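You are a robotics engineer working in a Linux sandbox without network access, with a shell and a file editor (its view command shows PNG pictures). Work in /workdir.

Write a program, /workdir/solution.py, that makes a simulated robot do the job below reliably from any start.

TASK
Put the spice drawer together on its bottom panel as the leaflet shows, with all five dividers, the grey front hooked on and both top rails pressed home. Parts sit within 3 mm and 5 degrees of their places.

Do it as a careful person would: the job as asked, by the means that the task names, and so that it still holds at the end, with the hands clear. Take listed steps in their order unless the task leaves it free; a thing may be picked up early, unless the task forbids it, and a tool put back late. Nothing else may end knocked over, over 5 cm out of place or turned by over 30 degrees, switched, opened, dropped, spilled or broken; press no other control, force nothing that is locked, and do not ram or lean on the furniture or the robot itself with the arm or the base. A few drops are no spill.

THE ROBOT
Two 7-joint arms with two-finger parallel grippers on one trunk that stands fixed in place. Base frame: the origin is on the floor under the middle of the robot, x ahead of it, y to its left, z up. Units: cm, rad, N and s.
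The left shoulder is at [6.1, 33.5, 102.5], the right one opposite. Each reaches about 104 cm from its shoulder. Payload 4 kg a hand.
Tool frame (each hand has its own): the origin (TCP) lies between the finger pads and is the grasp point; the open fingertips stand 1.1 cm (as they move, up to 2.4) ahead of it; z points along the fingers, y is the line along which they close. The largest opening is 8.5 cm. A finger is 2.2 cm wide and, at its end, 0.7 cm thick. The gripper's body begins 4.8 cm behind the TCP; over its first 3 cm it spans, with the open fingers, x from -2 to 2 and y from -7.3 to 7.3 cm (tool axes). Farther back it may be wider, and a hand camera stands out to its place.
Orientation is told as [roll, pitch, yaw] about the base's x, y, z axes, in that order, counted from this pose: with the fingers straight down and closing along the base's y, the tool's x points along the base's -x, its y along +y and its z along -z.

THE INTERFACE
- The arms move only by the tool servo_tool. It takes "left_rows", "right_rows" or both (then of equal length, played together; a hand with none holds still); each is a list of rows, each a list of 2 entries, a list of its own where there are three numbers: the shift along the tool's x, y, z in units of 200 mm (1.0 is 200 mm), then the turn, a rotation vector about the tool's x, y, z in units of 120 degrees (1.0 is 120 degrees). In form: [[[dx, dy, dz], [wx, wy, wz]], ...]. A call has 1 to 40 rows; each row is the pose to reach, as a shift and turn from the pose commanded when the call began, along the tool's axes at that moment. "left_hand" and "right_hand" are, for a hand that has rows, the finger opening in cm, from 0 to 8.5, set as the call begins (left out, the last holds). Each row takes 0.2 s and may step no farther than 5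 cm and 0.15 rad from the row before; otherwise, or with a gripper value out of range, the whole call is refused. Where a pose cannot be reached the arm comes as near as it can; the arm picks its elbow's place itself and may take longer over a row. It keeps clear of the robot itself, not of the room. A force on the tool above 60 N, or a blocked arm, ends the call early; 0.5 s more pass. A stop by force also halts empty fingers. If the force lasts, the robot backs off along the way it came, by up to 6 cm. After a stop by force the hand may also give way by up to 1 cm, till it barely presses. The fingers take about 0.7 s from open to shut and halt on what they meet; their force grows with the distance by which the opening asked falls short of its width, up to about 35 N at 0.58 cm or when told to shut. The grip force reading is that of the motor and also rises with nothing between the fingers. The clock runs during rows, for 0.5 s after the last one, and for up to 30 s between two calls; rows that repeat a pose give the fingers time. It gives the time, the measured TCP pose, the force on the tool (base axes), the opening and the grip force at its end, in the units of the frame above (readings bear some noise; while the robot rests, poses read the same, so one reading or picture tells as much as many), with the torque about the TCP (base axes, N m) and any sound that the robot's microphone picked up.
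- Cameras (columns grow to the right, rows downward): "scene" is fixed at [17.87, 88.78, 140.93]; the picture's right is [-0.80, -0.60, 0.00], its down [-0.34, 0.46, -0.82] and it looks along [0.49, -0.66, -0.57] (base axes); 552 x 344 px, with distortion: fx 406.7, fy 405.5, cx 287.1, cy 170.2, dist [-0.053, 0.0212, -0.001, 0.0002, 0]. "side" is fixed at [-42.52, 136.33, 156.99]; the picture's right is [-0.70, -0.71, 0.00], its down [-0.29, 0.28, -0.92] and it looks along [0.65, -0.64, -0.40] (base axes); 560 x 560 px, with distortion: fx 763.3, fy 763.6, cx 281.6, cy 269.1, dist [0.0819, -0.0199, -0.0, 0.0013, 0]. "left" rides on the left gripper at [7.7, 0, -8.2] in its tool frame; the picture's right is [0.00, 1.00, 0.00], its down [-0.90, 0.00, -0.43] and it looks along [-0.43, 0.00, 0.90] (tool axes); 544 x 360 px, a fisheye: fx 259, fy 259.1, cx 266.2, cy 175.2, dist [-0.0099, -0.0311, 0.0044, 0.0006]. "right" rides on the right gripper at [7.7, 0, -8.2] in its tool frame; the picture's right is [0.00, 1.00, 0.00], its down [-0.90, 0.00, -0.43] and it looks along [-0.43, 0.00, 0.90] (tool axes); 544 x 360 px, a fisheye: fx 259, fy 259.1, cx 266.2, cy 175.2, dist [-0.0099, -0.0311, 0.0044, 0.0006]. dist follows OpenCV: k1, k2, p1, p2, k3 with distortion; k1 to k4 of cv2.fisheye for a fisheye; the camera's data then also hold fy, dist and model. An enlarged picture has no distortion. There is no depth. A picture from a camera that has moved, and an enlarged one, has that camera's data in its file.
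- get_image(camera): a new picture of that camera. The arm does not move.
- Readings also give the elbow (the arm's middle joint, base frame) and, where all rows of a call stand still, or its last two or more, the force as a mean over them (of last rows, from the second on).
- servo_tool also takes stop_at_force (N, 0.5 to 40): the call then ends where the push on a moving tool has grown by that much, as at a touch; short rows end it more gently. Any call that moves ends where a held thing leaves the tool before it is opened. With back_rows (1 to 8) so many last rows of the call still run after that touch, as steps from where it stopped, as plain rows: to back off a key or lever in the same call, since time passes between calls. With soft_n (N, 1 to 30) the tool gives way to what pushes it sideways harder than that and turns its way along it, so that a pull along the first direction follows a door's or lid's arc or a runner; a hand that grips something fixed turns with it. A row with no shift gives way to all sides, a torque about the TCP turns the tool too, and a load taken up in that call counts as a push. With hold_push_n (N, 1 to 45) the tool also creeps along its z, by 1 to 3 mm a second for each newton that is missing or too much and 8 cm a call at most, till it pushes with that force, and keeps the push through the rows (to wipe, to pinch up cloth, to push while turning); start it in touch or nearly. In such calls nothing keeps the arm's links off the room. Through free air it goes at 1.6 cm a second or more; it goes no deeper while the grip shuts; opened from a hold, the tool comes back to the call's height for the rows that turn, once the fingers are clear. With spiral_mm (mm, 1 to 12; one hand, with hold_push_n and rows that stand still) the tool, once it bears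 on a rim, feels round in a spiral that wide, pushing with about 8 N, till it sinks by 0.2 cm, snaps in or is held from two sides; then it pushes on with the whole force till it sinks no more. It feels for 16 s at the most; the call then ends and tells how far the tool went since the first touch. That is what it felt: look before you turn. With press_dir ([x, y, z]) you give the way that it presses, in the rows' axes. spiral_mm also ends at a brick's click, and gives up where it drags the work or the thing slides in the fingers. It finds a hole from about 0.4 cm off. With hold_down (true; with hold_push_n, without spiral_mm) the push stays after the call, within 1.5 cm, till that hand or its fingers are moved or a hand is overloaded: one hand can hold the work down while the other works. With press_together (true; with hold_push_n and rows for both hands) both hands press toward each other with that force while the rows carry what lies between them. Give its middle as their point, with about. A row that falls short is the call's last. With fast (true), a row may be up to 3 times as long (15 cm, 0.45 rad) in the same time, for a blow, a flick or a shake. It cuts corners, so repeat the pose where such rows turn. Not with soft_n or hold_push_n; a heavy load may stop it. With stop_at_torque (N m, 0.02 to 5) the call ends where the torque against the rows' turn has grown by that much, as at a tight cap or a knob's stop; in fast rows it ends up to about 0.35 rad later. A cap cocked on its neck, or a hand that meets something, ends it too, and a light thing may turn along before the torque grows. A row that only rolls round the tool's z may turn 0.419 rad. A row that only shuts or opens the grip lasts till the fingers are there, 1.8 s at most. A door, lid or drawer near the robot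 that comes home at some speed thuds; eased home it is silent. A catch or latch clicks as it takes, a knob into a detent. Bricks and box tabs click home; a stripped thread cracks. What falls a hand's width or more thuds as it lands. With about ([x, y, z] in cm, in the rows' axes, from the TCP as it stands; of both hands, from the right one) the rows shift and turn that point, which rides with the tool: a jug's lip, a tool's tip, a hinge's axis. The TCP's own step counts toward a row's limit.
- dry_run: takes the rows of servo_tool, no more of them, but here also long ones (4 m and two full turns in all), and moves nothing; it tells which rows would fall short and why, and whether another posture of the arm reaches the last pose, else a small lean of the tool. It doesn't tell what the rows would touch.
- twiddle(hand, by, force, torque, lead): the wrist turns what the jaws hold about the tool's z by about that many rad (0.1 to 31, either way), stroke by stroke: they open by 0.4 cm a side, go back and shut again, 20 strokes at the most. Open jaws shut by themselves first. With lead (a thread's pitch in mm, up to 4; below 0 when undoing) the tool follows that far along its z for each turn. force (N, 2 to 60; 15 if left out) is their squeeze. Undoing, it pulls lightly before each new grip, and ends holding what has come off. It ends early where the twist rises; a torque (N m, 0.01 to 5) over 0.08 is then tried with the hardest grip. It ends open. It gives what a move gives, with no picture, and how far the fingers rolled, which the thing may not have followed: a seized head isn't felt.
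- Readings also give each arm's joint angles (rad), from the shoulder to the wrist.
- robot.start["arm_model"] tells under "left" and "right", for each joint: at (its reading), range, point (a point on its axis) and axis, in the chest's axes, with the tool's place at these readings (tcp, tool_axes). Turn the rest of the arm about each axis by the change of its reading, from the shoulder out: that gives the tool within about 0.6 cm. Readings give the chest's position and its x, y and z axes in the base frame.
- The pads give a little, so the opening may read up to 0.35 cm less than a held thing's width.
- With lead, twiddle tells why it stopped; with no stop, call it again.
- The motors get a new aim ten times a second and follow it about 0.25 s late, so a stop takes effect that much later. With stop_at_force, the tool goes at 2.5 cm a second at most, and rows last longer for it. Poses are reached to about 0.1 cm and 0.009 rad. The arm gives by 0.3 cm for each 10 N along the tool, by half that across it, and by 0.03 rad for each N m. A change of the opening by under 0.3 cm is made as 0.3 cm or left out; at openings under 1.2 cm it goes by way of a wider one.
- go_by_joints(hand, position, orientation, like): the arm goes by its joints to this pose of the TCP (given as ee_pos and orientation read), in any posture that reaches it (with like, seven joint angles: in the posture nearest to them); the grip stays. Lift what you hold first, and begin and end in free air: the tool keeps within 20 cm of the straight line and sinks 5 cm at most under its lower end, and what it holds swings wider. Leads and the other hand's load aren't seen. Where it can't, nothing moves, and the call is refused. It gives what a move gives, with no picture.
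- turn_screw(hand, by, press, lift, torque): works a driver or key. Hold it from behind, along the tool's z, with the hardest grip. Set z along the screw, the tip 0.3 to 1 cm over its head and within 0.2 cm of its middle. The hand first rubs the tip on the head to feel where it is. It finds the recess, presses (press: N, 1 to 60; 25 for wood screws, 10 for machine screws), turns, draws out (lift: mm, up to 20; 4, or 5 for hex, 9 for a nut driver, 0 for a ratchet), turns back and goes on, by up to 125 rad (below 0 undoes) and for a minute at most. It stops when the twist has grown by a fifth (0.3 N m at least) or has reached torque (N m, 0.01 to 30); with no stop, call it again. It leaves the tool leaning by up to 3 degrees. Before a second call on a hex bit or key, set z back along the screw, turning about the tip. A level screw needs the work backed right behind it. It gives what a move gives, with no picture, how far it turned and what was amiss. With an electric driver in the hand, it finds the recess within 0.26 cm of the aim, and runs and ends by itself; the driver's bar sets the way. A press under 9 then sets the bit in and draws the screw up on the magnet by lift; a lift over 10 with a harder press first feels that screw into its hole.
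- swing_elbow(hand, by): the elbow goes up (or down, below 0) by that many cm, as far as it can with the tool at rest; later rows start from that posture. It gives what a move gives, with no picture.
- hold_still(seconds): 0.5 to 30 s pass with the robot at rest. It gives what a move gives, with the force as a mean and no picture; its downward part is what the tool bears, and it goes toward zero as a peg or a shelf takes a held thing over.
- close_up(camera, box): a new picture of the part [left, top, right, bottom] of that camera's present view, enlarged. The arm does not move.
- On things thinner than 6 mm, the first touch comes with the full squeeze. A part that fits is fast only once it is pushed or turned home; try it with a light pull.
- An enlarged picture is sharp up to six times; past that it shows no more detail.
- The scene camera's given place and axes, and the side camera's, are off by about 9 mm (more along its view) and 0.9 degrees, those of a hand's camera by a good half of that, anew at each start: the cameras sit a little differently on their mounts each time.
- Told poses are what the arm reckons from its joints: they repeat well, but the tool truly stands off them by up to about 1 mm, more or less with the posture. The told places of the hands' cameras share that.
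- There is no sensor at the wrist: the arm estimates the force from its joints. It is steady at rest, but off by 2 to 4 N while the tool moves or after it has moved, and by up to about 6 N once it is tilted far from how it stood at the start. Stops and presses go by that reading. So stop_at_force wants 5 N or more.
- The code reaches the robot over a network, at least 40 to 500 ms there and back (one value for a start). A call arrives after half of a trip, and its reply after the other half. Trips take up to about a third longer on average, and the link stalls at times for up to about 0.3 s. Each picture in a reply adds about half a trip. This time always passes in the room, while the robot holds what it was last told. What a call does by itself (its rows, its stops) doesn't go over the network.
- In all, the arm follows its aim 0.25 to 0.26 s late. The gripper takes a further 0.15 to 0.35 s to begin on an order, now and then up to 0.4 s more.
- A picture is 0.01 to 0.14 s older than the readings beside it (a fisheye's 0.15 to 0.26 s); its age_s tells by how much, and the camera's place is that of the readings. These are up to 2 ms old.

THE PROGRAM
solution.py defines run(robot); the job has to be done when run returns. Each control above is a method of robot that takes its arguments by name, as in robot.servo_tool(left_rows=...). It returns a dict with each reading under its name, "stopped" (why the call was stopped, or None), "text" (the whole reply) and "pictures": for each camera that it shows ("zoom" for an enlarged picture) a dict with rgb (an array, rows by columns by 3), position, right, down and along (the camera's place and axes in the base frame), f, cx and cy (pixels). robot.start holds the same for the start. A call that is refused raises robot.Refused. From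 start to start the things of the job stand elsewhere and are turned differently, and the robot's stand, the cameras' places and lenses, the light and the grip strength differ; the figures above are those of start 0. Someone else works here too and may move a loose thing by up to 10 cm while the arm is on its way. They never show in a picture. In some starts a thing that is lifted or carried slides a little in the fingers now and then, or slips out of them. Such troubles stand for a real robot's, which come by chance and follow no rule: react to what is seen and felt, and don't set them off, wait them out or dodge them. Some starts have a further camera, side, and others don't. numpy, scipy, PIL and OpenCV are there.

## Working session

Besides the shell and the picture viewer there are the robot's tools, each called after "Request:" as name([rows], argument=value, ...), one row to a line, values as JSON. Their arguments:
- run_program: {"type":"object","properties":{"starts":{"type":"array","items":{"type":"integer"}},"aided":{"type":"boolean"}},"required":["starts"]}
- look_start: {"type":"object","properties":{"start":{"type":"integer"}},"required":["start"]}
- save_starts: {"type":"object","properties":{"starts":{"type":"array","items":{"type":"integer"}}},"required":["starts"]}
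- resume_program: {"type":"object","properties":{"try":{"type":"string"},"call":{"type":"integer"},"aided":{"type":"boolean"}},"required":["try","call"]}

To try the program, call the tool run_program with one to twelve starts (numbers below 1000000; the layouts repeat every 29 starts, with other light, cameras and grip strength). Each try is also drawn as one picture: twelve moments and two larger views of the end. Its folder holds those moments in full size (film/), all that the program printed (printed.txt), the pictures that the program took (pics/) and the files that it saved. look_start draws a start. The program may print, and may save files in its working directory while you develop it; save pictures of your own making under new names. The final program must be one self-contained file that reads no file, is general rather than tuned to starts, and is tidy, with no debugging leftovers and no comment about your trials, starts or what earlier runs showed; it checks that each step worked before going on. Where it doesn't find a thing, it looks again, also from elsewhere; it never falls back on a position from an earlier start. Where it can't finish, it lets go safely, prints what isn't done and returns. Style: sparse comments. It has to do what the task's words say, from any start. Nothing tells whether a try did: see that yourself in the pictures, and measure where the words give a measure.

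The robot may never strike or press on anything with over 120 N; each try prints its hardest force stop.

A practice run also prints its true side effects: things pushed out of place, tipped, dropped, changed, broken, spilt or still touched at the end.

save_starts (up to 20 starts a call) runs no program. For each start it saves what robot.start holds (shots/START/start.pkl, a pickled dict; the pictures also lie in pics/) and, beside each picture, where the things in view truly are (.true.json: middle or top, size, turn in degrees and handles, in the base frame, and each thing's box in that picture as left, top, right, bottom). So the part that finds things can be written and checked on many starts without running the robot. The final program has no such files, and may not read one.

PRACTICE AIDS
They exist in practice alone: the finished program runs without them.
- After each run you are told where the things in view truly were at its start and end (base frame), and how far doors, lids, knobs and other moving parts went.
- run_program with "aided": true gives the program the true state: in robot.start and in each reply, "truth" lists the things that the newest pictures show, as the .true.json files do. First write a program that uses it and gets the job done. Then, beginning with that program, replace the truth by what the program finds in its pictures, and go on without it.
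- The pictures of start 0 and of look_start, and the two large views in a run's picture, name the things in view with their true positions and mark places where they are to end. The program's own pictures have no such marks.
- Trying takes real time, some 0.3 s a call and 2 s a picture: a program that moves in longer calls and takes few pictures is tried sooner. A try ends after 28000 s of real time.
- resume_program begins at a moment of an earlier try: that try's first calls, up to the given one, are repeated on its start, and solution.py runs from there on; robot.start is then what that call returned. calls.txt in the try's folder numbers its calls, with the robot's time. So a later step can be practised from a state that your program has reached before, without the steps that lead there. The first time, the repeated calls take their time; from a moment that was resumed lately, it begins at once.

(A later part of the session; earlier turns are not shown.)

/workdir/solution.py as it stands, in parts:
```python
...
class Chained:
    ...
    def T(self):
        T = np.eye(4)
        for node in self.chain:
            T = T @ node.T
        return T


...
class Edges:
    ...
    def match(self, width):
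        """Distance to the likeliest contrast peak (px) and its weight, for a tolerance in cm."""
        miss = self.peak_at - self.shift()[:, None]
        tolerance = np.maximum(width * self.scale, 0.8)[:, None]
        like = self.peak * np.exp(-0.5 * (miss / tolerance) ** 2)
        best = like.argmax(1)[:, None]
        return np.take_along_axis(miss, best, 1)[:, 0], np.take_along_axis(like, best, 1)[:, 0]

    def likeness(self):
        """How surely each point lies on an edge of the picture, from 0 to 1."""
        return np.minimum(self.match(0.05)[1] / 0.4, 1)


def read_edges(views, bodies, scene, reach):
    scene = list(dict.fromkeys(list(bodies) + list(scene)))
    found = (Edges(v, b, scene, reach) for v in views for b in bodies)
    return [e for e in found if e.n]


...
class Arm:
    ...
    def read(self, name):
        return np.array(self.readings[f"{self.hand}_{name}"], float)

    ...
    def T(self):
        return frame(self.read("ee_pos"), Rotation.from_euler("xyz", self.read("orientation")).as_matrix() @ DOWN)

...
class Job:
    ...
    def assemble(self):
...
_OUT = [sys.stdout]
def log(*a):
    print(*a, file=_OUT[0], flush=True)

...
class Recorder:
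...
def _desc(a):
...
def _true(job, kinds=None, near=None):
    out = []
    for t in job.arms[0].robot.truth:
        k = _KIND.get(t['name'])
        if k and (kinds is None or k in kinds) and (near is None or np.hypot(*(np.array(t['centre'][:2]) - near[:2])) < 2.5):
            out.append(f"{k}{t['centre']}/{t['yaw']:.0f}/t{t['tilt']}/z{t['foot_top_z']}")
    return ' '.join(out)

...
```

Request:
run_program(starts=[160,163,165,167,168,169,170,171,172,173,174,175], aided=true)

```text
start 160: the program ran to its end; ended at 1177 s after 609 calls; force stops 0; side effects: none; picture: runs/033_start160/film.png
truly, at the start (base frame, cm): drawer bottom middle [67.8, 13.3, 75.2], turned -87.0 degrees; drawer side middle [65.9, 45.8, 78.0], turned -86.0 degrees; drawer end middle [66.2, 41.4, 77.6], turned 94.0 degrees; dark divider middle [70.7, -7.5, 77.3], turned -94.0 degrees; drawer side middle [66.5, 37.1, 78.0], turned 94.0 degrees; drawer end middle [66.8, 32.8, 77.6], turned -86.0 degrees; dark divider middle [70.1, -14.9, 77.3], turned -94.0 degrees; light divider middle [70.9, -3.8, 77.3], turned -94.0 degrees; light divider middle [70.4, -11.2, 77.3], turned -94.0 degrees; light divider middle [69.9, -18.6, 77.3], turned -94.0 degrees; grey shaker front middle [77.1, 62.8, 78.4], turned -71.0 degrees; walnut top rail middle [69.5, -24.5, 74.6], turned -89.0 degrees; walnut top rail middle [68.5, -31.4, 74.6], turned -107.0 degrees; board rack middle [66.4, 39.3, 75.1], turned -86.0 degrees; divider rack middle [70.4, -11.2, 75.1], turned -94.0 degrees
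truly, at the end (base frame, cm): drawer bottom middle [65.6, 13.3, 75.2], turned -88.0 degrees; drawer side middle [65.1, 24.6, 78.4], turned -88.0 degrees; drawer end middle [54.7, 12.9, 78.0], turned 2.0 degrees; dark divider middle [65.5, 16.9, 77.7], turned -88.0 degrees; drawer side middle [66.1, 2.0, 78.4], turned 92.0 degrees; drawer end middle [76.5, 13.8, 78.0], turned -178.0 degrees; dark divider middle [65.8, 9.7, 77.7], turned -88.0 degrees; light divider middle [65.6, 13.3, 77.7], turned -178.0 degrees; light divider middle [71.0, 13.5, 77.7], turned -178.0 degrees; light divider middle [60.3, 13.1, 77.7], turned 2.0 degrees; grey shaker front middle [52.3, 12.7, 78.5], turned 2.0 degrees; walnut top rail middle [65.1, 24.6, 81.5], turned -88.0 degrees; walnut top rail middle [66.1, 2.0, 81.5], turned -88.0 degrees; maple clamping caul middle [70.2, -68.3, 90.4], turned 89.0 degrees; board rack middle [66.4, 39.1, 75.1], turned -86.0 degrees; maple clamping caul middle [77.1, -68.7, 90.4], turned 89.0 degrees
DROP end 14/22
Trying again: the end slipped out of the left hand.
DROP dark 2/14
Trying again: the dark slipped out of the right hand.
Looking again: the front is not where it was.
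The drawer is assembled.
calls 609 t 1177.1

start 163: the program ran to its end; ended at 1058 s after 568 calls; force stops 0; side effects: none; picture: runs/033_start163/film.png
truly, at the start (base frame, cm): drawer bottom middle [70.8, 24.9, 75.2], turned -85.0 degrees; drawer side middle [74.9, 57.7, 78.0], turned -96.0 degrees; drawer end middle [74.5, 53.4, 77.6], turned 84.0 degrees; dark divider middle [68.0, 4.1, 77.3], turned -91.0 degrees; drawer side middle [74.0, 49.0, 78.0], turned 84.0 degrees; drawer end middle [73.5, 44.7, 77.6], turned -96.0 degrees; dark divider middle [67.8, -3.3, 77.3], turned -91.0 degrees; light divider middle [68.1, 7.8, 77.3], turned -91.0 degrees; light divider middle [67.9, 0.4, 77.3], turned -91.0 degrees; light divider middle [67.7, -7.0, 77.3], turned -91.0 degrees; grey shaker front middle [71.3, 70.6, 78.4], turned -107.0 degrees; walnut top rail middle [67.6, -14.1, 74.6], turned -82.0 degrees; walnut top rail middle [74.5, -23.3, 74.6], turned -111.0 degrees; divider rack middle [67.9, 0.4, 75.1], turned -91.0 degrees
truly, at the end (base frame, cm): drawer bottom middle [65.4, 25.0, 75.2], turned -85.0 degrees; drawer side middle [64.3, 36.3, 78.4], turned -85.0 degrees; drawer end middle [54.5, 23.9, 78.0], turned 5.0 degrees; dark divider middle [65.7, 21.4, 77.7], turned -85.0 degrees; drawer side middle [66.4, 13.7, 78.4], turned 95.0 degrees; drawer end middle [76.2, 26.0, 78.0], turned -175.0 degrees; dark divider middle [65.1, 28.6, 77.7], turned -85.0 degrees; light divider middle [70.7, 25.5, 77.7], turned -175.0 degrees; light divider middle [60.0, 24.5, 77.7], turned 5.0 degrees; light divider middle [65.4, 25.0, 77.7], turned -175.0 degrees; grey shaker front middle [52.0, 23.9, 78.5], turned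 5.0 degrees; walnut top rail middle [64.3, 36.3, 81.5], turned -85.0 degrees; walnut top rail middle [66.4, 13.7, 81.5], turned -85.0 degrees; maple clamping caul middle [75.2, -58.3, 90.4], turned 89.0 degrees; maple clamping caul middle [82.1, -58.7, 90.4], turned 89.0 degrees; board rack middle [74.2, 51.0, 75.1], turned -96.0 degrees
Trying again: the light slid in the fingers.
DROP light 9/20
Trying again: the light slipped out of the left hand.
DROP light 18/22
Trying again: the light slipped out of the left hand.
The drawer is assembled.
calls 568 t 1057.8

start 165: the program ran to its end; ended at 1175 s after 573 calls; force stops 0; side effects: none; picture: runs/033_start165/film.png
truly, at the start (base frame, cm): drawer bottom middle [58.9, 8.2, 75.2], turned -90.0 degrees; drawer side middle [58.5, 39.6, 78.0], turned -90.0 degrees; drawer end middle [58.5, 35.3, 77.6], turned 90.0 degrees; dark divider middle [58.9, -12.1, 77.3], turned -92.0 degrees; drawer side middle [58.5, 30.9, 78.0], turned 90.0 degrees; drawer end middle [58.5, 26.6, 77.6], turned -90.0 degrees; dark divider middle [58.7, -19.5, 77.3], turned -92.0 degrees; light divider middle [59.0, -8.4, 77.3], turned -92.0 degrees; light divider middle [58.8, -15.8, 77.3], turned -92.0 degrees; light divider middle [58.5, -23.2, 77.3], turned -92.0 degrees; grey shaker front middle [58.1, 53.1, 78.4], turned -90.0 degrees; walnut top rail middle [53.4, -27.6, 74.6], turned -90.0 degrees; walnut top rail middle [69.5, -36.3, 74.6], turned 85.0 degrees; board rack middle [58.5, 33.1, 75.1], turned -90.0 degrees; divider rack middle [58.8, -15.8, 75.1], turned -92.0 degrees; maple clamping caul middle [60.2, -73.3, 90.4], turned 89.0 degrees
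truly, at the end (base frame, cm): drawer bottom middle [59.1, 8.2, 75.2], turned -90.0 degrees; drawer side middle [59.2, 19.5, 78.4], turned -90.0 degrees; drawer end middle [48.2, 8.2, 78.0], turned 0.0 degrees; dark divider middle [59.1, 4.6, 77.7], turned -90.0 degrees; drawer side middle [59.1, -3.2, 78.4], turned 90.0 degrees; drawer end middle [70.0, 8.2, 78.0], turned 180.0 degrees; dark divider middle [59.1, 11.8, 77.7], turned -90.0 degrees; light divider middle [59.1, 8.2, 77.7], turned 180.0 degrees; light divider middle [64.5, 8.2, 77.7], turned 180.0 degrees; light divider middle [53.7, 8.2, 77.7], turned 0.0 degrees; grey shaker front middle [72.5, 8.2, 78.5], turned 180.0 degrees; walnut top rail middle [59.2, 19.5, 81.5], turned -90.0 degrees; walnut top rail middle [59.1, -3.2, 81.5], turned 90.0 degrees; maple clamping caul middle [60.2, -73.3, 90.4], turned 89.0 degrees; board rack middle [58.5, 33.1, 75.1], turned -90.0 degrees; maple clamping caul middle [67.1, -73.7, 90.4], turned 89.0 degrees
DROP light 16/20
Trying again: the light slipped out of the left hand.
DROP rail 8/22
Trying again: the rail slipped out of the left hand.
Looking again: the fingers did not close on the rail.
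The drawer is assembled.
calls 573 t 1174.5

start 167: the program ran to its end; ended at 1098 s after 649 calls; force stops 0; side effects: none; picture: runs/033_start167/film.png
truly, at the start (base frame, cm): drawer bottom middle [61.1, 17.8, 75.2], turned -91.0 degrees; drawer side middle [59.7, 49.0, 78.0], turned -90.0 degrees; drawer end middle [59.7, 44.6, 77.6], turned 90.0 degrees; dark divider middle [66.2, -2.2, 77.3], turned -93.0 degrees; drawer side middle [59.6, 40.3, 78.0], turned 90.0 degrees; drawer end middle [59.6, 35.9, 77.6], turned -90.0 degrees; dark divider middle [65.8, -9.6, 77.3], turned -93.0 degrees; light divider middle [66.4, 1.5, 77.3], turned -93.0 degrees; light divider middle [66.0, -5.9, 77.3], turned -93.0 degrees; light divider middle [65.6, -13.3, 77.3], turned -93.0 degrees; grey shaker front middle [66.4, 61.2, 78.4], turned 69.0 degrees; walnut top rail middle [62.6, -20.5, 74.6], turned -93.0 degrees; walnut top rail middle [76.7, -27.0, 74.6], turned 92.0 degrees; divider rack middle [66.0, -5.9, 75.1], turned -93.0 degrees
truly, at the end (base frame, cm): drawer bottom middle [61.2, 17.9, 75.2], turned -91.0 degrees; drawer side middle [61.4, 29.2, 78.4], turned -91.0 degrees; drawer end middle [50.3, 18.0, 78.0], turned -1.0 degrees; dark divider middle [61.2, 14.3, 77.7], turned -91.0 degrees; drawer side middle [61.0, 6.5, 78.4], turned 89.0 degrees; drawer end middle [72.1, 17.7, 78.0], turned 179.0 degrees; dark divider middle [61.3, 21.5, 77.7], turned -91.0 degrees; light divider middle [55.8, 17.9, 77.7], turned -1.0 degrees; light divider middle [66.6, 17.8, 77.7], turned 179.0 degrees; light divider middle [61.2, 17.8, 77.7], turned 179.0 degrees; grey shaker front middle [47.9, 18.0, 78.5], turned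 -1.0 degrees; walnut top rail middle [61.0, 6.5, 81.5], turned -91.0 degrees; walnut top rail middle [61.4, 29.2, 81.5], turned 89.0 degrees; maple clamping caul middle [65.2, -63.3, 90.4], turned 89.0 degrees; board rack middle [59.7, 42.5, 75.1], turned -90.0 degrees; maple clamping caul middle [72.1, -63.7, 90.4], turned 89.0 degrees
DROP end 3/22
Trying again: the end slipped out of the left hand.
Trying again: the end slid in the fingers.
DROP dark 2/12
Trying again: the dark slipped out of the left hand.
Looking again: the rail has moved.
Looking again: the rail has moved.
Looking again: the rail has moved.
Looking again: the rail has moved.
The drawer is assembled.
calls 649 t 1098.1

start 168: the program ran to its end; ended at 1077 s after 534 calls; force stops 0; side effects: none; picture: runs/033_start168/film.png
truly, at the start (base frame, cm): drawer bottom middle [69.6, 34.0, 75.2], turned -82.0 degrees; drawer side middle [69.6, 66.5, 78.0], turned -100.0 degrees; drawer end middle [68.8, 62.2, 77.6], turned 80.0 degrees; dark divider middle [69.6, 7.5, 77.3], turned -92.0 degrees; drawer side middle [68.0, 57.9, 78.0], turned 80.0 degrees; drawer end middle [67.2, 53.6, 77.6], turned -100.0 degrees; dark divider middle [69.3, 0.1, 77.3], turned -92.0 degrees; light divider middle [69.8, 11.2, 77.3], turned -92.0 degrees; light divider middle [69.5, 3.8, 77.3], turned -92.0 degrees; light divider middle [69.2, -3.6, 77.3], turned -92.0 degrees; grey shaker front middle [69.1, 80.5, 78.4], turned 72.0 degrees; walnut top rail middle [73.1, -10.7, 74.6], turned -96.0 degrees; walnut top rail middle [71.1, -18.5, 74.6], turned 84.0 degrees; divider rack middle [69.5, 3.8, 75.1], turned -92.0 degrees
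truly, at the end (base frame, cm): drawer bottom middle [63.8, 33.2, 75.2], turned -82.0 degrees; drawer side middle [62.2, 44.5, 78.4], turned -82.0 degrees; drawer end middle [53.0, 31.8, 78.0], turned 8.0 degrees; dark divider middle [64.3, 29.7, 77.7], turned -82.0 degrees; drawer side middle [65.3, 22.0, 78.4], turned 98.0 degrees; drawer end middle [74.6, 34.8, 78.0], turned -172.0 degrees; dark divider middle [63.3, 36.8, 77.7], turned -82.0 degrees; light divider middle [63.8, 33.3, 77.7], turned -172.0 degrees; light divider middle [58.4, 32.5, 77.7], turned -172.0 degrees; light divider middle [69.1, 34.0, 77.7], turned -172.0 degrees; grey shaker front middle [50.6, 31.4, 78.5], turned 8.0 degrees; walnut top rail middle [62.2, 44.5, 81.5], turned -82.0 degrees; walnut top rail middle [65.3, 22.0, 81.5], turned 98.0 degrees; maple clamping caul middle [70.2, -53.3, 90.4], turned 89.0 degrees; maple clamping caul middle [77.1, -53.7, 90.4], turned 89.0 degrees; board rack middle [68.4, 60.0, 75.1], turned -100.0 degrees
DROP light 7/23
Trying again: the light slipped out of the left hand.
The drawer is assembled.
calls 534 t 1077.3

start 169: the program ran to its end; ended at 1224 s after 595 calls; force stops 0; side effects: none; picture: runs/033_start169/film.png
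truly, at the start (base frame, cm): drawer bottom middle [74.1, 14.6, 75.2], turned 102.0 degrees; drawer side middle [77.4, 47.0, 78.0], turned -92.0 degrees; drawer end middle [77.2, 42.7, 77.6], turned 88.0 degrees; dark divider middle [71.2, -7.1, 77.3], turned -91.0 degrees; drawer side middle [77.0, 38.3, 78.0], turned 88.0 degrees; drawer end middle [76.9, 34.0, 77.6], turned -92.0 degrees; dark divider middle [71.0, -14.5, 77.3], turned -91.0 degrees; light divider middle [71.3, -3.4, 77.3], turned -91.0 degrees; light divider middle [71.1, -10.8, 77.3], turned -91.0 degrees; light divider middle [71.0, -18.2, 77.3], turned -91.0 degrees; grey shaker front middle [84.7, 60.4, 78.4], turned -98.0 degrees; walnut top rail middle [76.7, -24.2, 74.6], turned -84.0 degrees; walnut top rail middle [68.2, -32.9, 74.6], turned -107.0 degrees; divider rack middle [71.1, -10.8, 75.1], turned -91.0 degrees
truly, at the end (base frame, cm): drawer bottom middle [69.1, 15.4, 75.2], turned 102.0 degrees; drawer side middle [66.7, 26.5, 78.4], turned -78.0 degrees; drawer end middle [58.4, 13.1, 78.0], turned 12.0 degrees; dark divider middle [68.3, 18.9, 77.7], turned -78.0 degrees; drawer side middle [71.4, 4.3, 78.4], turned 102.0 degrees; drawer end middle [79.7, 17.6, 78.0], turned -168.0 degrees; dark divider middle [69.8, 11.8, 77.7], turned -78.0 degrees; light divider middle [63.8, 14.2, 77.7], turned -168.0 degrees; light divider middle [69.1, 15.4, 77.7], turned -168.0 degrees; light divider middle [74.3, 16.5, 77.7], turned -168.0 degrees; grey shaker front middle [56.0, 12.5, 78.5], turned 12.0 degrees; walnut top rail middle [66.7, 26.5, 81.5], turned -78.0 degrees; walnut top rail middle [71.4, 4.3, 81.5], turned -78.0 degrees; maple clamping caul middle [75.2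, -68.3, 90.4], turned 89.0 degrees; board rack middle [77.1, 40.2, 75.1], turned -92.0 degrees; maple clamping caul middle [82.1, -68.7, 90.4], turned 89.0 degrees
DROP side 6/16
Trying again: the side slipped out of the left hand.
DROP side 3/14
Trying again: the side slipped out of the left hand.
The drawer is assembled.
calls 595 t 1224.3

start 170: the program ran to its end; ended at 1222 s after 652 calls; force stops 0; side effects: none; picture: runs/033_start170/film.png
truly, at the start (base frame, cm): drawer bottom middle [67.7, 9.6, 75.2], turned -86.0 degrees; drawer side middle [68.0, 40.0, 78.0], turned -88.0 degrees; drawer end middle [68.2, 35.7, 77.6], turned 92.0 degrees; dark divider middle [70.8, -13.8, 77.3], turned -92.0 degrees; drawer side middle [68.4, 31.4, 78.0], turned 92.0 degrees; drawer end middle [68.5, 27.0, 77.6], turned -88.0 degrees; dark divider middle [70.6, -21.2, 77.3], turned -92.0 degrees; light divider middle [71.0, -10.1, 77.3], turned -92.0 degrees; light divider middle [70.7, -17.5, 77.3], turned -92.0 degrees; light divider middle [70.4, -24.9, 77.3], turned -92.0 degrees; grey shaker front middle [68.9, 54.4, 78.4], turned 64.0 degrees; walnut top rail middle [69.8, -30.7, 74.6], turned 84.0 degrees; walnut top rail middle [72.8, -39.3, 74.6], turned 78.0 degrees; divider rack middle [70.7, -17.5, 75.1], turned -92.0 degrees
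truly, at the end (base frame, cm): drawer bottom middle [66.2, 9.4, 75.2], turned -87.0 degrees; drawer side middle [65.6, 20.7, 78.4], turned -87.0 degrees; drawer end middle [55.3, 8.8, 78.0], turned 3.0 degrees; dark divider middle [66.1, 13.0, 77.7], turned -87.0 degrees; drawer side middle [66.8, -1.9, 78.4], turned 93.0 degrees; drawer end middle [77.1, 10.0, 78.0], turned -177.0 degrees; dark divider middle [66.5, 5.8, 77.7], turned -87.0 degrees; light divider middle [66.2, 9.4, 77.7], turned -177.0 degrees; light divider middle [71.6, 9.7, 77.7], turned -177.0 degrees; light divider middle [60.8, 9.1, 77.7], turned 3.0 degrees; grey shaker front middle [52.9, 8.4, 78.5], turned 3.0 degrees; walnut top rail middle [66.8, -1.9, 81.5], turned 93.0 degrees; walnut top rail middle [65.6, 20.7, 81.5], turned 93.0 degrees; maple clamping caul middle [70.2, -73.3, 90.4], turned 89.0 degrees; board rack middle [68.3, 33.5, 75.1], turned -88.0 degrees; maple clamping caul middle [77.1, -73.7, 90.4], turned 89.0 degrees
Trying again: the side slipped out of the left hand.
DROP side 11/18
Trying again: the side slipped out of the left hand.
DROP side 0/12
Trying again: the side slipped out of the left hand.
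Trying again: the light slid in the fingers.
Trying again: the light slid in the fingers.
The drawer is assembled.
calls 652 t 1221.8

start 171: the program ran to its end; ended at 1268 s after 627 calls; force stops 0; side effects: none; picture: runs/033_start171/film.png
truly, at the start (base frame, cm): drawer bottom middle [57.9, 29.8, 75.2], turned -98.0 degrees; drawer side middle [54.7, 61.0, 78.0], turned -98.0 degrees; drawer end middle [54.1, 56.7, 77.6], turned 82.0 degrees; dark divider middle [56.6, 7.6, 77.3], turned -98.0 degrees; drawer side middle [53.5, 52.4, 78.0], turned 82.0 degrees; drawer end middle [53.0, 48.0, 77.6], turned -98.0 degrees; dark divider middle [55.5, 0.3, 77.3], turned -98.0 degrees; light divider middle [57.1, 11.3, 77.3], turned -98.0 degrees; light divider middle [56.1, 4.0, 77.3], turned -98.0 degrees; light divider middle [55.0, -3.4, 77.3], turned -98.0 degrees; grey shaker front middle [66.1, 78.4, 78.4], turned 112.0 degrees; walnut top rail middle [67.4, -10.1, 74.6], turned -91.0 degrees; walnut top rail middle [59.1, -16.4, 74.6], turned 76.0 degrees; divider rack middle [56.1, 4.0, 75.1], turned -98.0 degrees; board rack middle [53.8, 54.5, 75.1], turned -98.0 degrees
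truly, at the end (base frame, cm): drawer bottom middle [58.1, 30.0, 75.2], turned -98.0 degrees; drawer side middle [59.7, 41.3, 78.4], turned -98.0 degrees; drawer end middle [68.9, 28.6, 78.0], turned 172.0 degrees; dark divider middle [57.6, 26.5, 77.7], turned -98.0 degrees; drawer side middle [56.6, 18.7, 78.4], turned 82.0 degrees; drawer end middle [47.3, 31.5, 78.0], turned -8.0 degrees; dark divider middle [58.6, 33.6, 77.7], turned -98.0 degrees; light divider middle [63.5, 29.3, 77.7], turned -8.0 degrees; light divider middle [52.8, 30.8, 77.7], turned -8.0 degrees; light divider middle [58.1, 30.0, 77.7], turned -8.0 degrees; grey shaker front middle [44.9, 31.8, 78.5], turned -8.0 degrees; walnut top rail middle [56.6, 18.7, 81.5], turned -98.0 degrees; walnut top rail middle [59.7, 41.3, 81.5], turned 82.0 degrees; maple clamping caul middle [60.2, -53.3, 90.4], turned 89.0 degrees; maple clamping caul middle [67.1, -53.7, 90.4], turned 89.0 degrees; maple clamping caul middle [73.5, -53.8, 90.4], turned 93.0 degrees
DROP side 8/12
Trying again: the side slipped out of the left hand.
Looking again: the front has moved.
DROP rail 4/15
Trying again: the rail slipped out of the left hand.
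Trying again: the rail slid in the fingers.
The drawer is assembled.
calls 627 t 1267.5

start 172: the program ran to its end; ended at 883 s after 519 calls; force stops 0; side effects: none; picture: runs/033_start172/film.png
truly, at the start (base frame, cm): drawer bottom middle [68.2, 20.8, 75.2], turned 91.0 degrees; drawer side middle [72.3, 51.0, 78.0], turned -89.0 degrees; drawer end middle [72.4, 46.7, 77.6], turned 91.0 degrees; dark divider middle [69.2, 0.0, 77.3], turned -86.0 degrees; drawer side middle [72.5, 42.3, 78.0], turned 91.0 degrees; drawer end middle [72.6, 38.0, 77.6], turned -89.0 degrees; dark divider middle [69.7, -7.4, 77.3], turned -86.0 degrees; light divider middle [68.9, 3.7, 77.3], turned -86.0 degrees; light divider middle [69.4, -3.7, 77.3], turned -86.0 degrees; light divider middle [70.0, -11.1, 77.3], turned -86.0 degrees; grey shaker front middle [92.9, 59.1, 78.4], turned -87.0 degrees; walnut top rail middle [72.4, -18.9, 74.6], turned -85.0 degrees; walnut top rail middle [75.9, -24.6, 74.6], turned 96.0 degrees; board rack middle [72.5, 44.5, 75.1], turned -89.0 degrees; divider rack middle [69.4, -3.7, 75.1], turned -86.0 degrees
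truly, at the end (base frame, cm): drawer bottom middle [64.6, 20.8, 75.2], turned 90.0 degrees; drawer side middle [64.5, 32.2, 78.4], turned -90.0 degrees; drawer end middle [53.6, 20.8, 78.0], turned 0.0 degrees; dark divider middle [64.6, 24.4, 77.7], turned -90.0 degrees; drawer side middle [64.6, 9.5, 78.4], turned 90.0 degrees; drawer end middle [75.5, 20.9, 78.0], turned -180.0 degrees; dark divider middle [64.6, 17.2, 77.7], turned -90.0 degrees; light divider middle [64.6, 20.8, 77.7], turned -180.0 degrees; light divider middle [70.0, 20.9, 77.7], turned -180.0 degrees; light divider middle [59.2, 20.8, 77.7], turned -180.0 degrees; grey shaker front middle [51.2, 20.9, 78.5], turned 0.0 degrees; walnut top rail middle [64.5, 32.2, 81.5], turned -90.0 degrees; walnut top rail middle [64.6, 9.5, 81.5], turned 90.0 degrees; maple clamping caul middle [75.2, -63.3, 90.4], turned 89.0 degrees; board rack middle [72.5, 44.5, 75.1], turned -89.0 degrees; maple clamping caul middle [82.1, -63.7, 90.4], turned 89.0 degrees
DROP end 0/22
Trying again: the end slipped out of the left hand.
The drawer is assembled.
calls 519 t 883.4

start 173: the program ran to its end; ended at 1023 s after 556 calls; force stops 0; side effects: none; picture: runs/033_start173/film.png
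truly, at the start (base frame, cm): drawer bottom middle [68.6, 32.2, 75.2], turned -104.0 degrees; drawer side middle [68.8, 63.9, 78.0], turned -85.0 degrees; drawer end middle [69.1, 59.6, 77.6], turned 95.0 degrees; dark divider middle [64.6, 9.1, 77.3], turned -93.0 degrees; drawer side middle [69.5, 55.3, 78.0], turned 95.0 degrees; drawer end middle [69.8, 50.9, 77.6], turned -85.0 degrees; dark divider middle [64.2, 1.8, 77.3], turned -93.0 degrees; light divider middle [64.8, 12.8, 77.3], turned -93.0 degrees; light divider middle [64.4, 5.4, 77.3], turned -93.0 degrees; light divider middle [64.0, -1.9, 77.3], turned -93.0 degrees; grey shaker front middle [79.0, 78.2, 78.4], turned 87.0 degrees; walnut top rail middle [70.4, -8.3, 74.6], turned -90.0 degrees; walnut top rail middle [62.9, -16.1, 74.6], turned -108.0 degrees; divider rack middle [64.4, 5.4, 75.1], turned -93.0 degrees; board rack middle [69.3, 57.4, 75.1], turned -85.0 degrees
truly, at the end (base frame, cm): drawer bottom middle [65.7, 32.2, 75.2], turned -106.0 degrees; drawer side middle [68.9, 43.1, 78.4], turned -106.0 degrees; drawer end middle [76.2, 29.2, 78.0], turned 164.0 degrees; dark divider middle [64.8, 28.7, 77.7], turned -106.0 degrees; drawer side middle [62.6, 21.3, 78.4], turned 74.0 degrees; drawer end middle [55.2, 35.2, 78.0], turned -16.0 degrees; dark divider middle [66.8, 35.6, 77.7], turned -106.0 degrees; light divider middle [70.9, 30.7, 77.7], turned -16.0 degrees; light divider middle [60.6, 33.7, 77.7], turned -16.0 degrees; light divider middle [65.8, 32.2, 77.7], turned -16.0 degrees; grey shaker front middle [52.9, 35.9, 78.5], turned -16.0 degrees; walnut top rail middle [62.6, 21.3, 81.5], turned -106.0 degrees; walnut top rail middle [68.9, 43.1, 81.5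], turned -106.0 degrees; maple clamping caul middle [70.2, -53.3, 90.4], turned 89.0 degrees; maple clamping caul middle [77.1, -53.7, 90.4], turned 89.0 degrees; board rack middle [69.3, 57.5, 75.1], turned -85.0 degrees
DROP end 2/22
Trying again: the end slipped out of the left hand.
DROP dark 10/14
Trying again: the dark slipped out of the left hand.
The drawer is assembled.
calls 556 t 1022.8

start 174: the program ran to its end; ended at 1240 s after 613 calls; force stops 0; side effects: none; picture: runs/033_start174/film.png
truly, at the start (base frame, cm): drawer bottom middle [71.1, 12.6, 75.2], turned -91.0 degrees; drawer side middle [74.6, 47.0, 78.0], turned -93.0 degrees; drawer end middle [74.4, 42.7, 77.6], turned 87.0 degrees; dark divider middle [73.5, -8.3, 77.3], turned -89.0 degrees; drawer side middle [74.3, 38.3, 78.0], turned 87.0 degrees; drawer end middle [74.1, 34.0, 77.6], turned -93.0 degrees; dark divider middle [73.6, -15.7, 77.3], turned -89.0 degrees; light divider middle [73.5, -4.6, 77.3], turned -89.0 degrees; light divider middle [73.5, -12.0, 77.3], turned -89.0 degrees; light divider middle [73.6, -19.4, 77.3], turned -89.0 degrees; grey shaker front middle [74.2, 61.1, 78.4], turned -100.0 degrees; walnut top rail middle [77.9, -24.5, 74.6], turned -92.0 degrees; walnut top rail middle [78.9, -29.7, 74.6], turned -92.0 degrees; divider rack middle [73.5, -12.0, 75.1], turned -89.0 degrees; board rack middle [74.3, 40.5, 75.1], turned -93.0 degrees
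truly, at the end (base frame, cm): drawer bottom middle [64.2, 12.3, 75.2], turned -91.0 degrees; drawer side middle [64.5, 23.6, 78.4], turned -91.0 degrees; drawer end middle [53.3, 12.5, 78.0], turned -1.0 degrees; dark divider middle [64.1, 8.7, 77.7], turned -91.0 degrees; drawer side middle [63.9, 0.9, 78.4], turned 89.0 degrees; drawer end middle [75.1, 12.0, 78.0], turned 179.0 degrees; dark divider middle [64.3, 15.9, 77.7], turned -91.0 degrees; light divider middle [69.6, 12.2, 77.7], turned 179.0 degrees; light divider middle [64.2, 12.3, 77.7], turned -1.0 degrees; light divider middle [58.8, 12.4, 77.7], turned -1.0 degrees; grey shaker front middle [50.9, 12.7, 78.5], turned -1.0 degrees; walnut top rail middle [64.5, 23.6, 81.5], turned -91.0 degrees; walnut top rail middle [63.9, 0.9, 81.5], turned -91.0 degrees; maple clamping caul middle [75.2, -68.3, 90.4], turned 89.0 degrees; board rack middle [74.3, 40.4, 75.1], turned -92.0 degrees; maple clamping caul middle [82.1, -68.7, 90.4], turned 89.0 degrees
DROP dark 3/18
Trying again: the dark slipped out of the right hand.
Looking again: the dark is not where it was.
DROP light 4/20
Trying again: the light slipped out of the right hand.
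The drawer is assembled.
calls 613 t 1240.1

start 175: the program ran to its end; ended at 836 s after 477 calls; force stops 0; side effects: none; picture: runs/033_start175/film.png
truly, at the start (base frame, cm): drawer bottom middle [64.2, 19.6, 75.2], turned -100.0 degrees; drawer side middle [61.6, 53.1, 78.0], turned -87.0 degrees; drawer end middle [61.8, 48.8, 77.6], turned 93.0 degrees; dark divider middle [64.3, -2.6, 77.3], turned -89.0 degrees; drawer side middle [62.0, 44.4, 78.0], turned 93.0 degrees; drawer end middle [62.2, 40.1, 77.6], turned -87.0 degrees; dark divider middle [64.5, -10.0, 77.3], turned -89.0 degrees; light divider middle [64.2, 1.1, 77.3], turned -89.0 degrees; light divider middle [64.4, -6.3, 77.3], turned -89.0 degrees; light divider middle [64.6, -13.7, 77.3], turned -89.0 degrees; grey shaker front middle [63.3, 63.8, 78.4], turned 93.0 degrees; walnut top rail middle [60.5, -18.9, 74.6], turned -88.0 degrees; walnut top rail middle [62.5, -28.2, 74.6], turned -116.0 degrees; divider rack middle [64.4, -6.3, 75.1], turned -89.0 degrees; board rack middle [61.9, 46.6, 75.1], turned -87.0 degrees; maple clamping caul middle [65.2, -63.2, 90.4], turned 89.0 degrees
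truly, at the end (base frame, cm): drawer bottom middle [61.0, 19.8, 75.2], turned -100.0 degrees; drawer side middle [62.9, 31.0, 78.4], turned -100.0 degrees; drawer end middle [50.3, 21.6, 78.0], turned -10.0 degrees; dark divider middle [60.4, 16.2, 77.7], turned -100.0 degrees; drawer side middle [59.1, 8.6, 78.4], turned 80.0 degrees; drawer end middle [71.8, 18.0, 78.0], turned 170.0 degrees; dark divider middle [61.6, 23.3, 77.7], turned -100.0 degrees; light divider middle [55.7, 20.7, 77.7], turned -10.0 degrees; light divider middle [61.0, 19.8, 77.7], turned -10.0 degrees; light divider middle [66.4, 18.9, 77.7], turned 170.0 degrees; grey shaker front middle [47.9, 22.1, 78.5], turned -10.0 degrees; walnut top rail middle [62.9, 31.0, 81.5], turned -99.0 degrees; walnut top rail middle [59.1, 8.6, 81.5], turned -100.0 degrees; maple clamping caul middle [65.2, -63.2, 90.4], turned 89.0 degrees; maple clamping caul middle [72.2, -63.7, 90.4], turned 89.0 degrees; board rack middle [61.9, 46.6, 75.1], turned -87.0 degrees
Looking again: the rail has moved.
The drawer is assembled.
calls 477 t 835.9
```

```bash
cd /workdir; for s in 167 175 171; do echo == $s; grep -E "confirm\((rail|front)|take\((rail|front)" runs/033_start$s/trace.txt | cut -c1-220; done; cat > dev/t29.py <<'EOF'
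import sys; folder=sys.argv[1].rstrip('/'); sys.argv=['x']
exec(compile(open(folder+'/solution.py').read(),'sol','exec'))
_OUT[0]=open('/dev/null','w'); P=print; print=lambda *a,**k:None
R=Recorder(None,folder+'/log.pkl',record=False); job=Job(R)
_s=support
def support(v,b,s=()):
    r=_s(v,b,s)
    if sys._getframe(1).f_code.co_name=='take':
        E=read_edges(v,b,s,0.25); like=np.concatenate([e.likeness() for e in E]); ax=np.concatenate([e.body.shape.along[e.index].argmax(1) for e in E])
        wide=np.concatenate([np.minimum(e.match(0.15)[1]/0.4,1) for e in read_edges(v,b,s,0.5)])
        P(folder[-3:],R.n,b[0].kind,f'{r:.2f} mean {like.mean():.2f} wide {wide.mean():.2f}',[(int((ax==k).sum()),round(float(like[ax==k].mean()),2)) for k in range(3) if (ax==k).any()],_desc(b[0]),_true(job,[b[0].kind],b[0].T[:3,3]),flush=True)
    return r
try: job.assemble()
except (EndOfLog,Trouble) as e: pass
EOF
ls -d runs/033_start1{67,75,71,72} | OMP_NUM_THREADS=1 xargs -P 2 -n 1 python3 dev/t29.py
```

```text
== 167
  [488-488] confirm(front@[66.41 61.39 74.01]/-20.8, view) -> True front@[66.29 61.01 74.  ]/-21.1 0.91 true front[66.4, 61.2, 78.4]/69/t0/z[74.0, 82.8]
  [484-493] take(front) -> left front@[66.27 61.02 74.  ]/-21.2 -> [47.73 18.03 74.17]/-90.5 cost 0.1 G [-0.8  0.   9.5] tilt 0.70 
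  [519-519] confirm(rail@[ 62.62 -20.44  74.01]/177.1, view) -> True rail@[ 62.45 -20.4   74.  ]/177.3 0.84 true rail[62.6, -20.5, 74.6]/-93/t0/z[74.0, 75.3]
  [517-526] take(rail) -> None 
  [528-528] confirm(rail@[ 62.59 -20.4   74.  ]/177.2, view) -> True rail@[ 62.5  -20.28  74.  ]/177.3 0.99 true rail[62.6, -20.5, 74.6]/-93/t0/z[74.0, 75.3]
  [526-535] take(rail) -> None 
  [537-537] confirm(rail@[ 62.63 -20.41  74.  ]/177.2, view) -> True rail@[ 62.61 -20.64  74.  ]/177.0 0.99 true rail[62.6, -20.5, 74.6]/-93/t0/z[74.0, 75.3]
  [535-544] take(rail) -> None 
  [547-547] confirm(rail@[ 62.61 -20.4   74.  ]/177.2, view) -> True rail@[ 62.55 -20.54  74.  ]/177.5 0.99 true rail[62.6, -20.5, 74.6]/-93/t0/z[74.0, 75.3]
  [544-555] take(rail) -> None 
  [558-558] confirm(rail@[ 76.69 -26.95  74.  ]/1.6, view) -> True rail@[ 76.72 -26.96  74.  ]/2.0 1.00 true rail[76.7, -27.0, 74.6]/92/t0/z[74.0, 75.3]
  [555-563] take(rail) -> right rail@[ 76.72 -26.97  74.  ]/2.0 -> [61.28 29.2  80.78]/-0.8 cost 2.0 G [-1.   0.   2.6] tilt 0.85 
  [617-617] confirm(rail@[ 62.59 -20.44  74.01]/177.2, view) -> True rail@[ 62.6  -20.53  74.  ]/177.4 1.00 true rail[62.6, -20.5, 74.6]/-93/t0/z[74.0, 75.3]
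  [614-622] take(rail) -> right rail@[ 62.62 -20.52  74.  ]/177.5 -> [61.14  6.48 80.75]/179.3 cost 0.0 G [0.7 0.  2.8] tilt 0.55 
== 175
  [358-358] confirm(front@[63.26 63.7  74.04]/2.6, view) -> True front@[63.17 63.68 74.  ]/2.7 0.97 true front[63.3, 63.8, 78.4]/93/t0/z[74.0, 82.8]
  [354-363] take(front) -> left front@[63.2  63.68 74.  ]/2.4 -> [47.71 22.03 74.24]/-99.4 cost 0.3 G [-0.8  0.   9.5] tilt 0.70 
  [398-398] confirm(rail@[ 60.53 -18.8   74.  ]/1.6, view) -> True rail@[ 60.52 -18.87  74.  ]/1.6 1.00 true rail[60.5, -18.9, 74.6]/-88/t0/z[74.0, 75.3]
  [395-403] take(rail) -> left rail@[ 60.53 -18.89  74.  ]/1.8 -> [62.92 30.99 80.81]/-9.7 cost 0.0 G [-0.7  0.   2.8] tilt 0.55 
  [434-434] confirm(rail@[ 62.41 -28.1   73.98]/154.6, view) -> True rail@[ 62.39 -28.25  74.  ]/154.8 1.00 true rail[62.5, -28.2, 74.6]/-116/t0/z[74.0, 75.3]
  [430-441] take(rail) -> None 
  [443-443] confirm(rail@[ 68.61 -27.96  73.99]/154.5, view) -> True rail@[ 68.47 -28.06  74.  ]/154.4 1.00 true rail[68.6, -28.1, 74.6]/-116/t0/z[74.0, 75.3]
  [441-448] take(rail) -> right rail@[ 68.54 -28.14  74.  ]/154.7 -> [59.11  8.7  80.82]/170.3 cost 0.0 G [0.7 0.  2.8] tilt 0.55 
== 171
  [429-429] confirm(front@[66.13 78.3  74.04]/21.8, view) -> True front@[66.18 78.21 74.  ]/22.0 0.93 true front[66.1, 78.4, 78.4]/112/t0/z[74.0, 82.8]
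  [424-436] take(front) -> None 
  [438-438] confirm(front@[57.11 77.59 74.04]/21.9, view) -> True front@[57.13 77.57 74.  ]/22.0 0.94 true front[57.0, 77.8, 78.4]/112/t0/z[74.0, 82.8]
  [436-443] take(front) -> left front@[57.16 77.47 74.  ]/22.3 -> [44.81 31.82 74.25]/-97.9 cost 0.5 G [-0.8  0.   9.5] tilt 0.70 
  [479-479] confirm(rail@[ 67.41 -10.    74.01]/178.6, view) -> True rail@[ 67.37 -10.08  74.  ]/178.6 1.00 true rail[67.4, -10.1, 74.6]/-91/t0/z[74.0, 75.3]
  [476-484] take(rail) -> left rail@[ 67.38 -10.1   74.  ]/178.7 -> [56.48 18.83 80.85]/172.3 cost 0.0 G [0.7 0.  2.8] tilt 0.55 
  [544-544] confirm(rail@[ 59.1  -16.41  74.  ]/166.1, view) -> True rail@[ 59.11 -16.45  74.  ]/166.0 1.00 true rail[59.1, -16.4, 74.6]/76/t0/z[74.0, 75.3]
  [541-549] take(rail) -> left rail@[ 59.05 -16.5   74.  ]/166.1 -> [59.51 41.27 80.82]/172.4 cost 0.0 G [0.7 0.  2.8] tilt 0.55 
  [571-571] confirm(rail@[ 59.05 -16.5   74.  ]/166.1, view) -> True rail@[ 59.15 -16.52  74.  ]/166.1 1.00 true rail[59.2, -16.5, 74.6]/76/t0/z[74.0, 75.3]
  [569-576] take(rail) -> left rail@[ 59.1  -16.59  74.  ]/166.1 -> [59.63 41.23 80.86]/172.4 cost 0.0 G [0.7 0.  2.8] tilt 0.55 
171 431 front 0.14 mean 0.19 wide 0.42 [(61, 0.24), (20, 0.01), (5, 0.28)] front@[66.18 78.21 74.  ]/22.0 
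171 440 front 0.84 mean 0.87 wide 0.99 [(59, 0.9), (20, 0.83), (5, 0.7)] front@[57.13 77.57 74.  ]/22.0 front[57.0, 77.8, 78.4]/112/t0/z[74.0, 82.8]
171 481 rail 1.00 mean 1.00 wide 1.00 [(58, 1.0), (2, 1.0)] rail@[ 67.37 -10.08  74.  ]/178.6 rail[67.4, -10.1, 74.6]/-91/t0/z[74.0, 75.3]
167 490 front 0.78 mean 0.85 wide 0.97 [(64, 0.94), (22, 0.62), (4, 0.75)] front@[66.29 61.01 74.  ]/-21.1 front[66.4, 61.2, 78.4]/69/t0/z[74.0, 82.8]
171 546 rail 1.00 mean 1.00 wide 1.00 [(58, 1.0), (2, 1.0)] rail@[ 59.11 -16.45  74.  ]/166.0 rail[59.1, -16.4, 74.6]/76/t0/z[74.0, 75.3]
167 521 rail 0.21 mean 0.05 wide 0.70 [(64, 0.02), (2, 1.0)] rail@[ 62.45 -20.4   74.  ]/177.3 rail[62.6, -20.5, 74.6]/-93/t0/z[74.0, 75.3]
167 530 rail 0.10 mean 0.05 wide 0.54 [(60, 0.03), (2, 0.37)] rail@[ 62.5  -20.28  74.  ]/177.3 rail[62.6, -20.5, 74.6]/-93/t0/z[74.0, 75.3]
171 573 rail 1.00 mean 1.00 wide 1.00 [(58, 1.0), (2, 1.0)] rail@[ 59.15 -16.52  74.  ]/166.1 rail[59.2, -16.5, 74.6]/76/t0/z[74.0, 75.3]
167 539 rail 0.12 mean 0.07 wide 0.98 [(50, 0.05), (2, 0.38)] rail@[ 62.61 -20.64  74.  ]/177.0 rail[62.6, -20.5, 74.6]/-93/t0/z[74.0, 75.3]
167 549 rail 0.48 mean 0.38 wide 0.99 [(56, 0.35), (2, 1.0)] rail@[ 62.55 -20.54  74.  ]/177.5 rail[62.6, -20.5, 74.6]/-93/t0/z[74.0, 75.3]
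167 560 rail 0.88 mean 0.86 wide 0.99 [(56, 0.85), (2, 1.0)] rail@[ 76.72 -26.96  74.  ]/2.0 rail[76.7, -27.0, 74.6]/92/t0/z[74.0, 75.3]
167 619 rail 0.82 mean 0.79 wide 1.00 [(62, 0.78), (2, 0.96)] rail@[ 62.6  -20.53  74.  ]/177.4 rail[62.6, -20.5, 74.6]/-93/t0/z[74.0, 75.3]
175 360 front 0.96 mean 0.97 wide 1.00 [(61, 0.99), (20, 0.95), (5, 0.88)] front@[63.17 63.68 74.  ]/2.7 front[63.3, 63.8, 78.4]/93/t0/z[74.0, 82.8]
175 400 rail 0.91 mean 0.89 wide 1.00 [(58, 0.88), (2, 1.0)] rail@[ 60.52 -18.87  74.  ]/1.6 rail[60.5, -18.9, 74.6]/-88/t0/z[74.0, 75.3]
175 436 rail 0.03 mean 0.04 wide 0.57 [(64, 0.04), (2, 0.0)] rail@[ 62.39 -28.25  74.  ]/154.8 
175 445 rail 0.87 mean 0.97 wide 0.99 [(64, 0.99), (2, 0.39)] rail@[ 68.47 -28.06  74.  ]/154.4 rail[68.6, -28.1, 74.6]/-116/t0/z[74.0, 75.3]
172 393 front 0.78 mean 0.69 wide 0.99 [(54, 0.62), (14, 1.0), (4, 0.54)] front@[92.97 59.17 74.  ]/-177.6 front[92.9, 59.1, 78.4]/-87/t0/z[74.0, 82.8]
172 433 rail 0.80 mean 0.75 wide 1.00 [(52, 0.74), (2, 1.0)] rail@[ 72.39 -18.97  74.  ]/4.4 rail[72.4, -18.9, 74.6]/-85/t0/z[74.0, 75.3]
172 480 rail 1.00 mean 1.00 wide 1.00 [(64, 1.0), (2, 1.0)] rail@[ 75.75 -24.71  74.  ]/6.8 rail[75.9, -24.6, 74.6]/96/t0/z[74.0, 75.3]
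```

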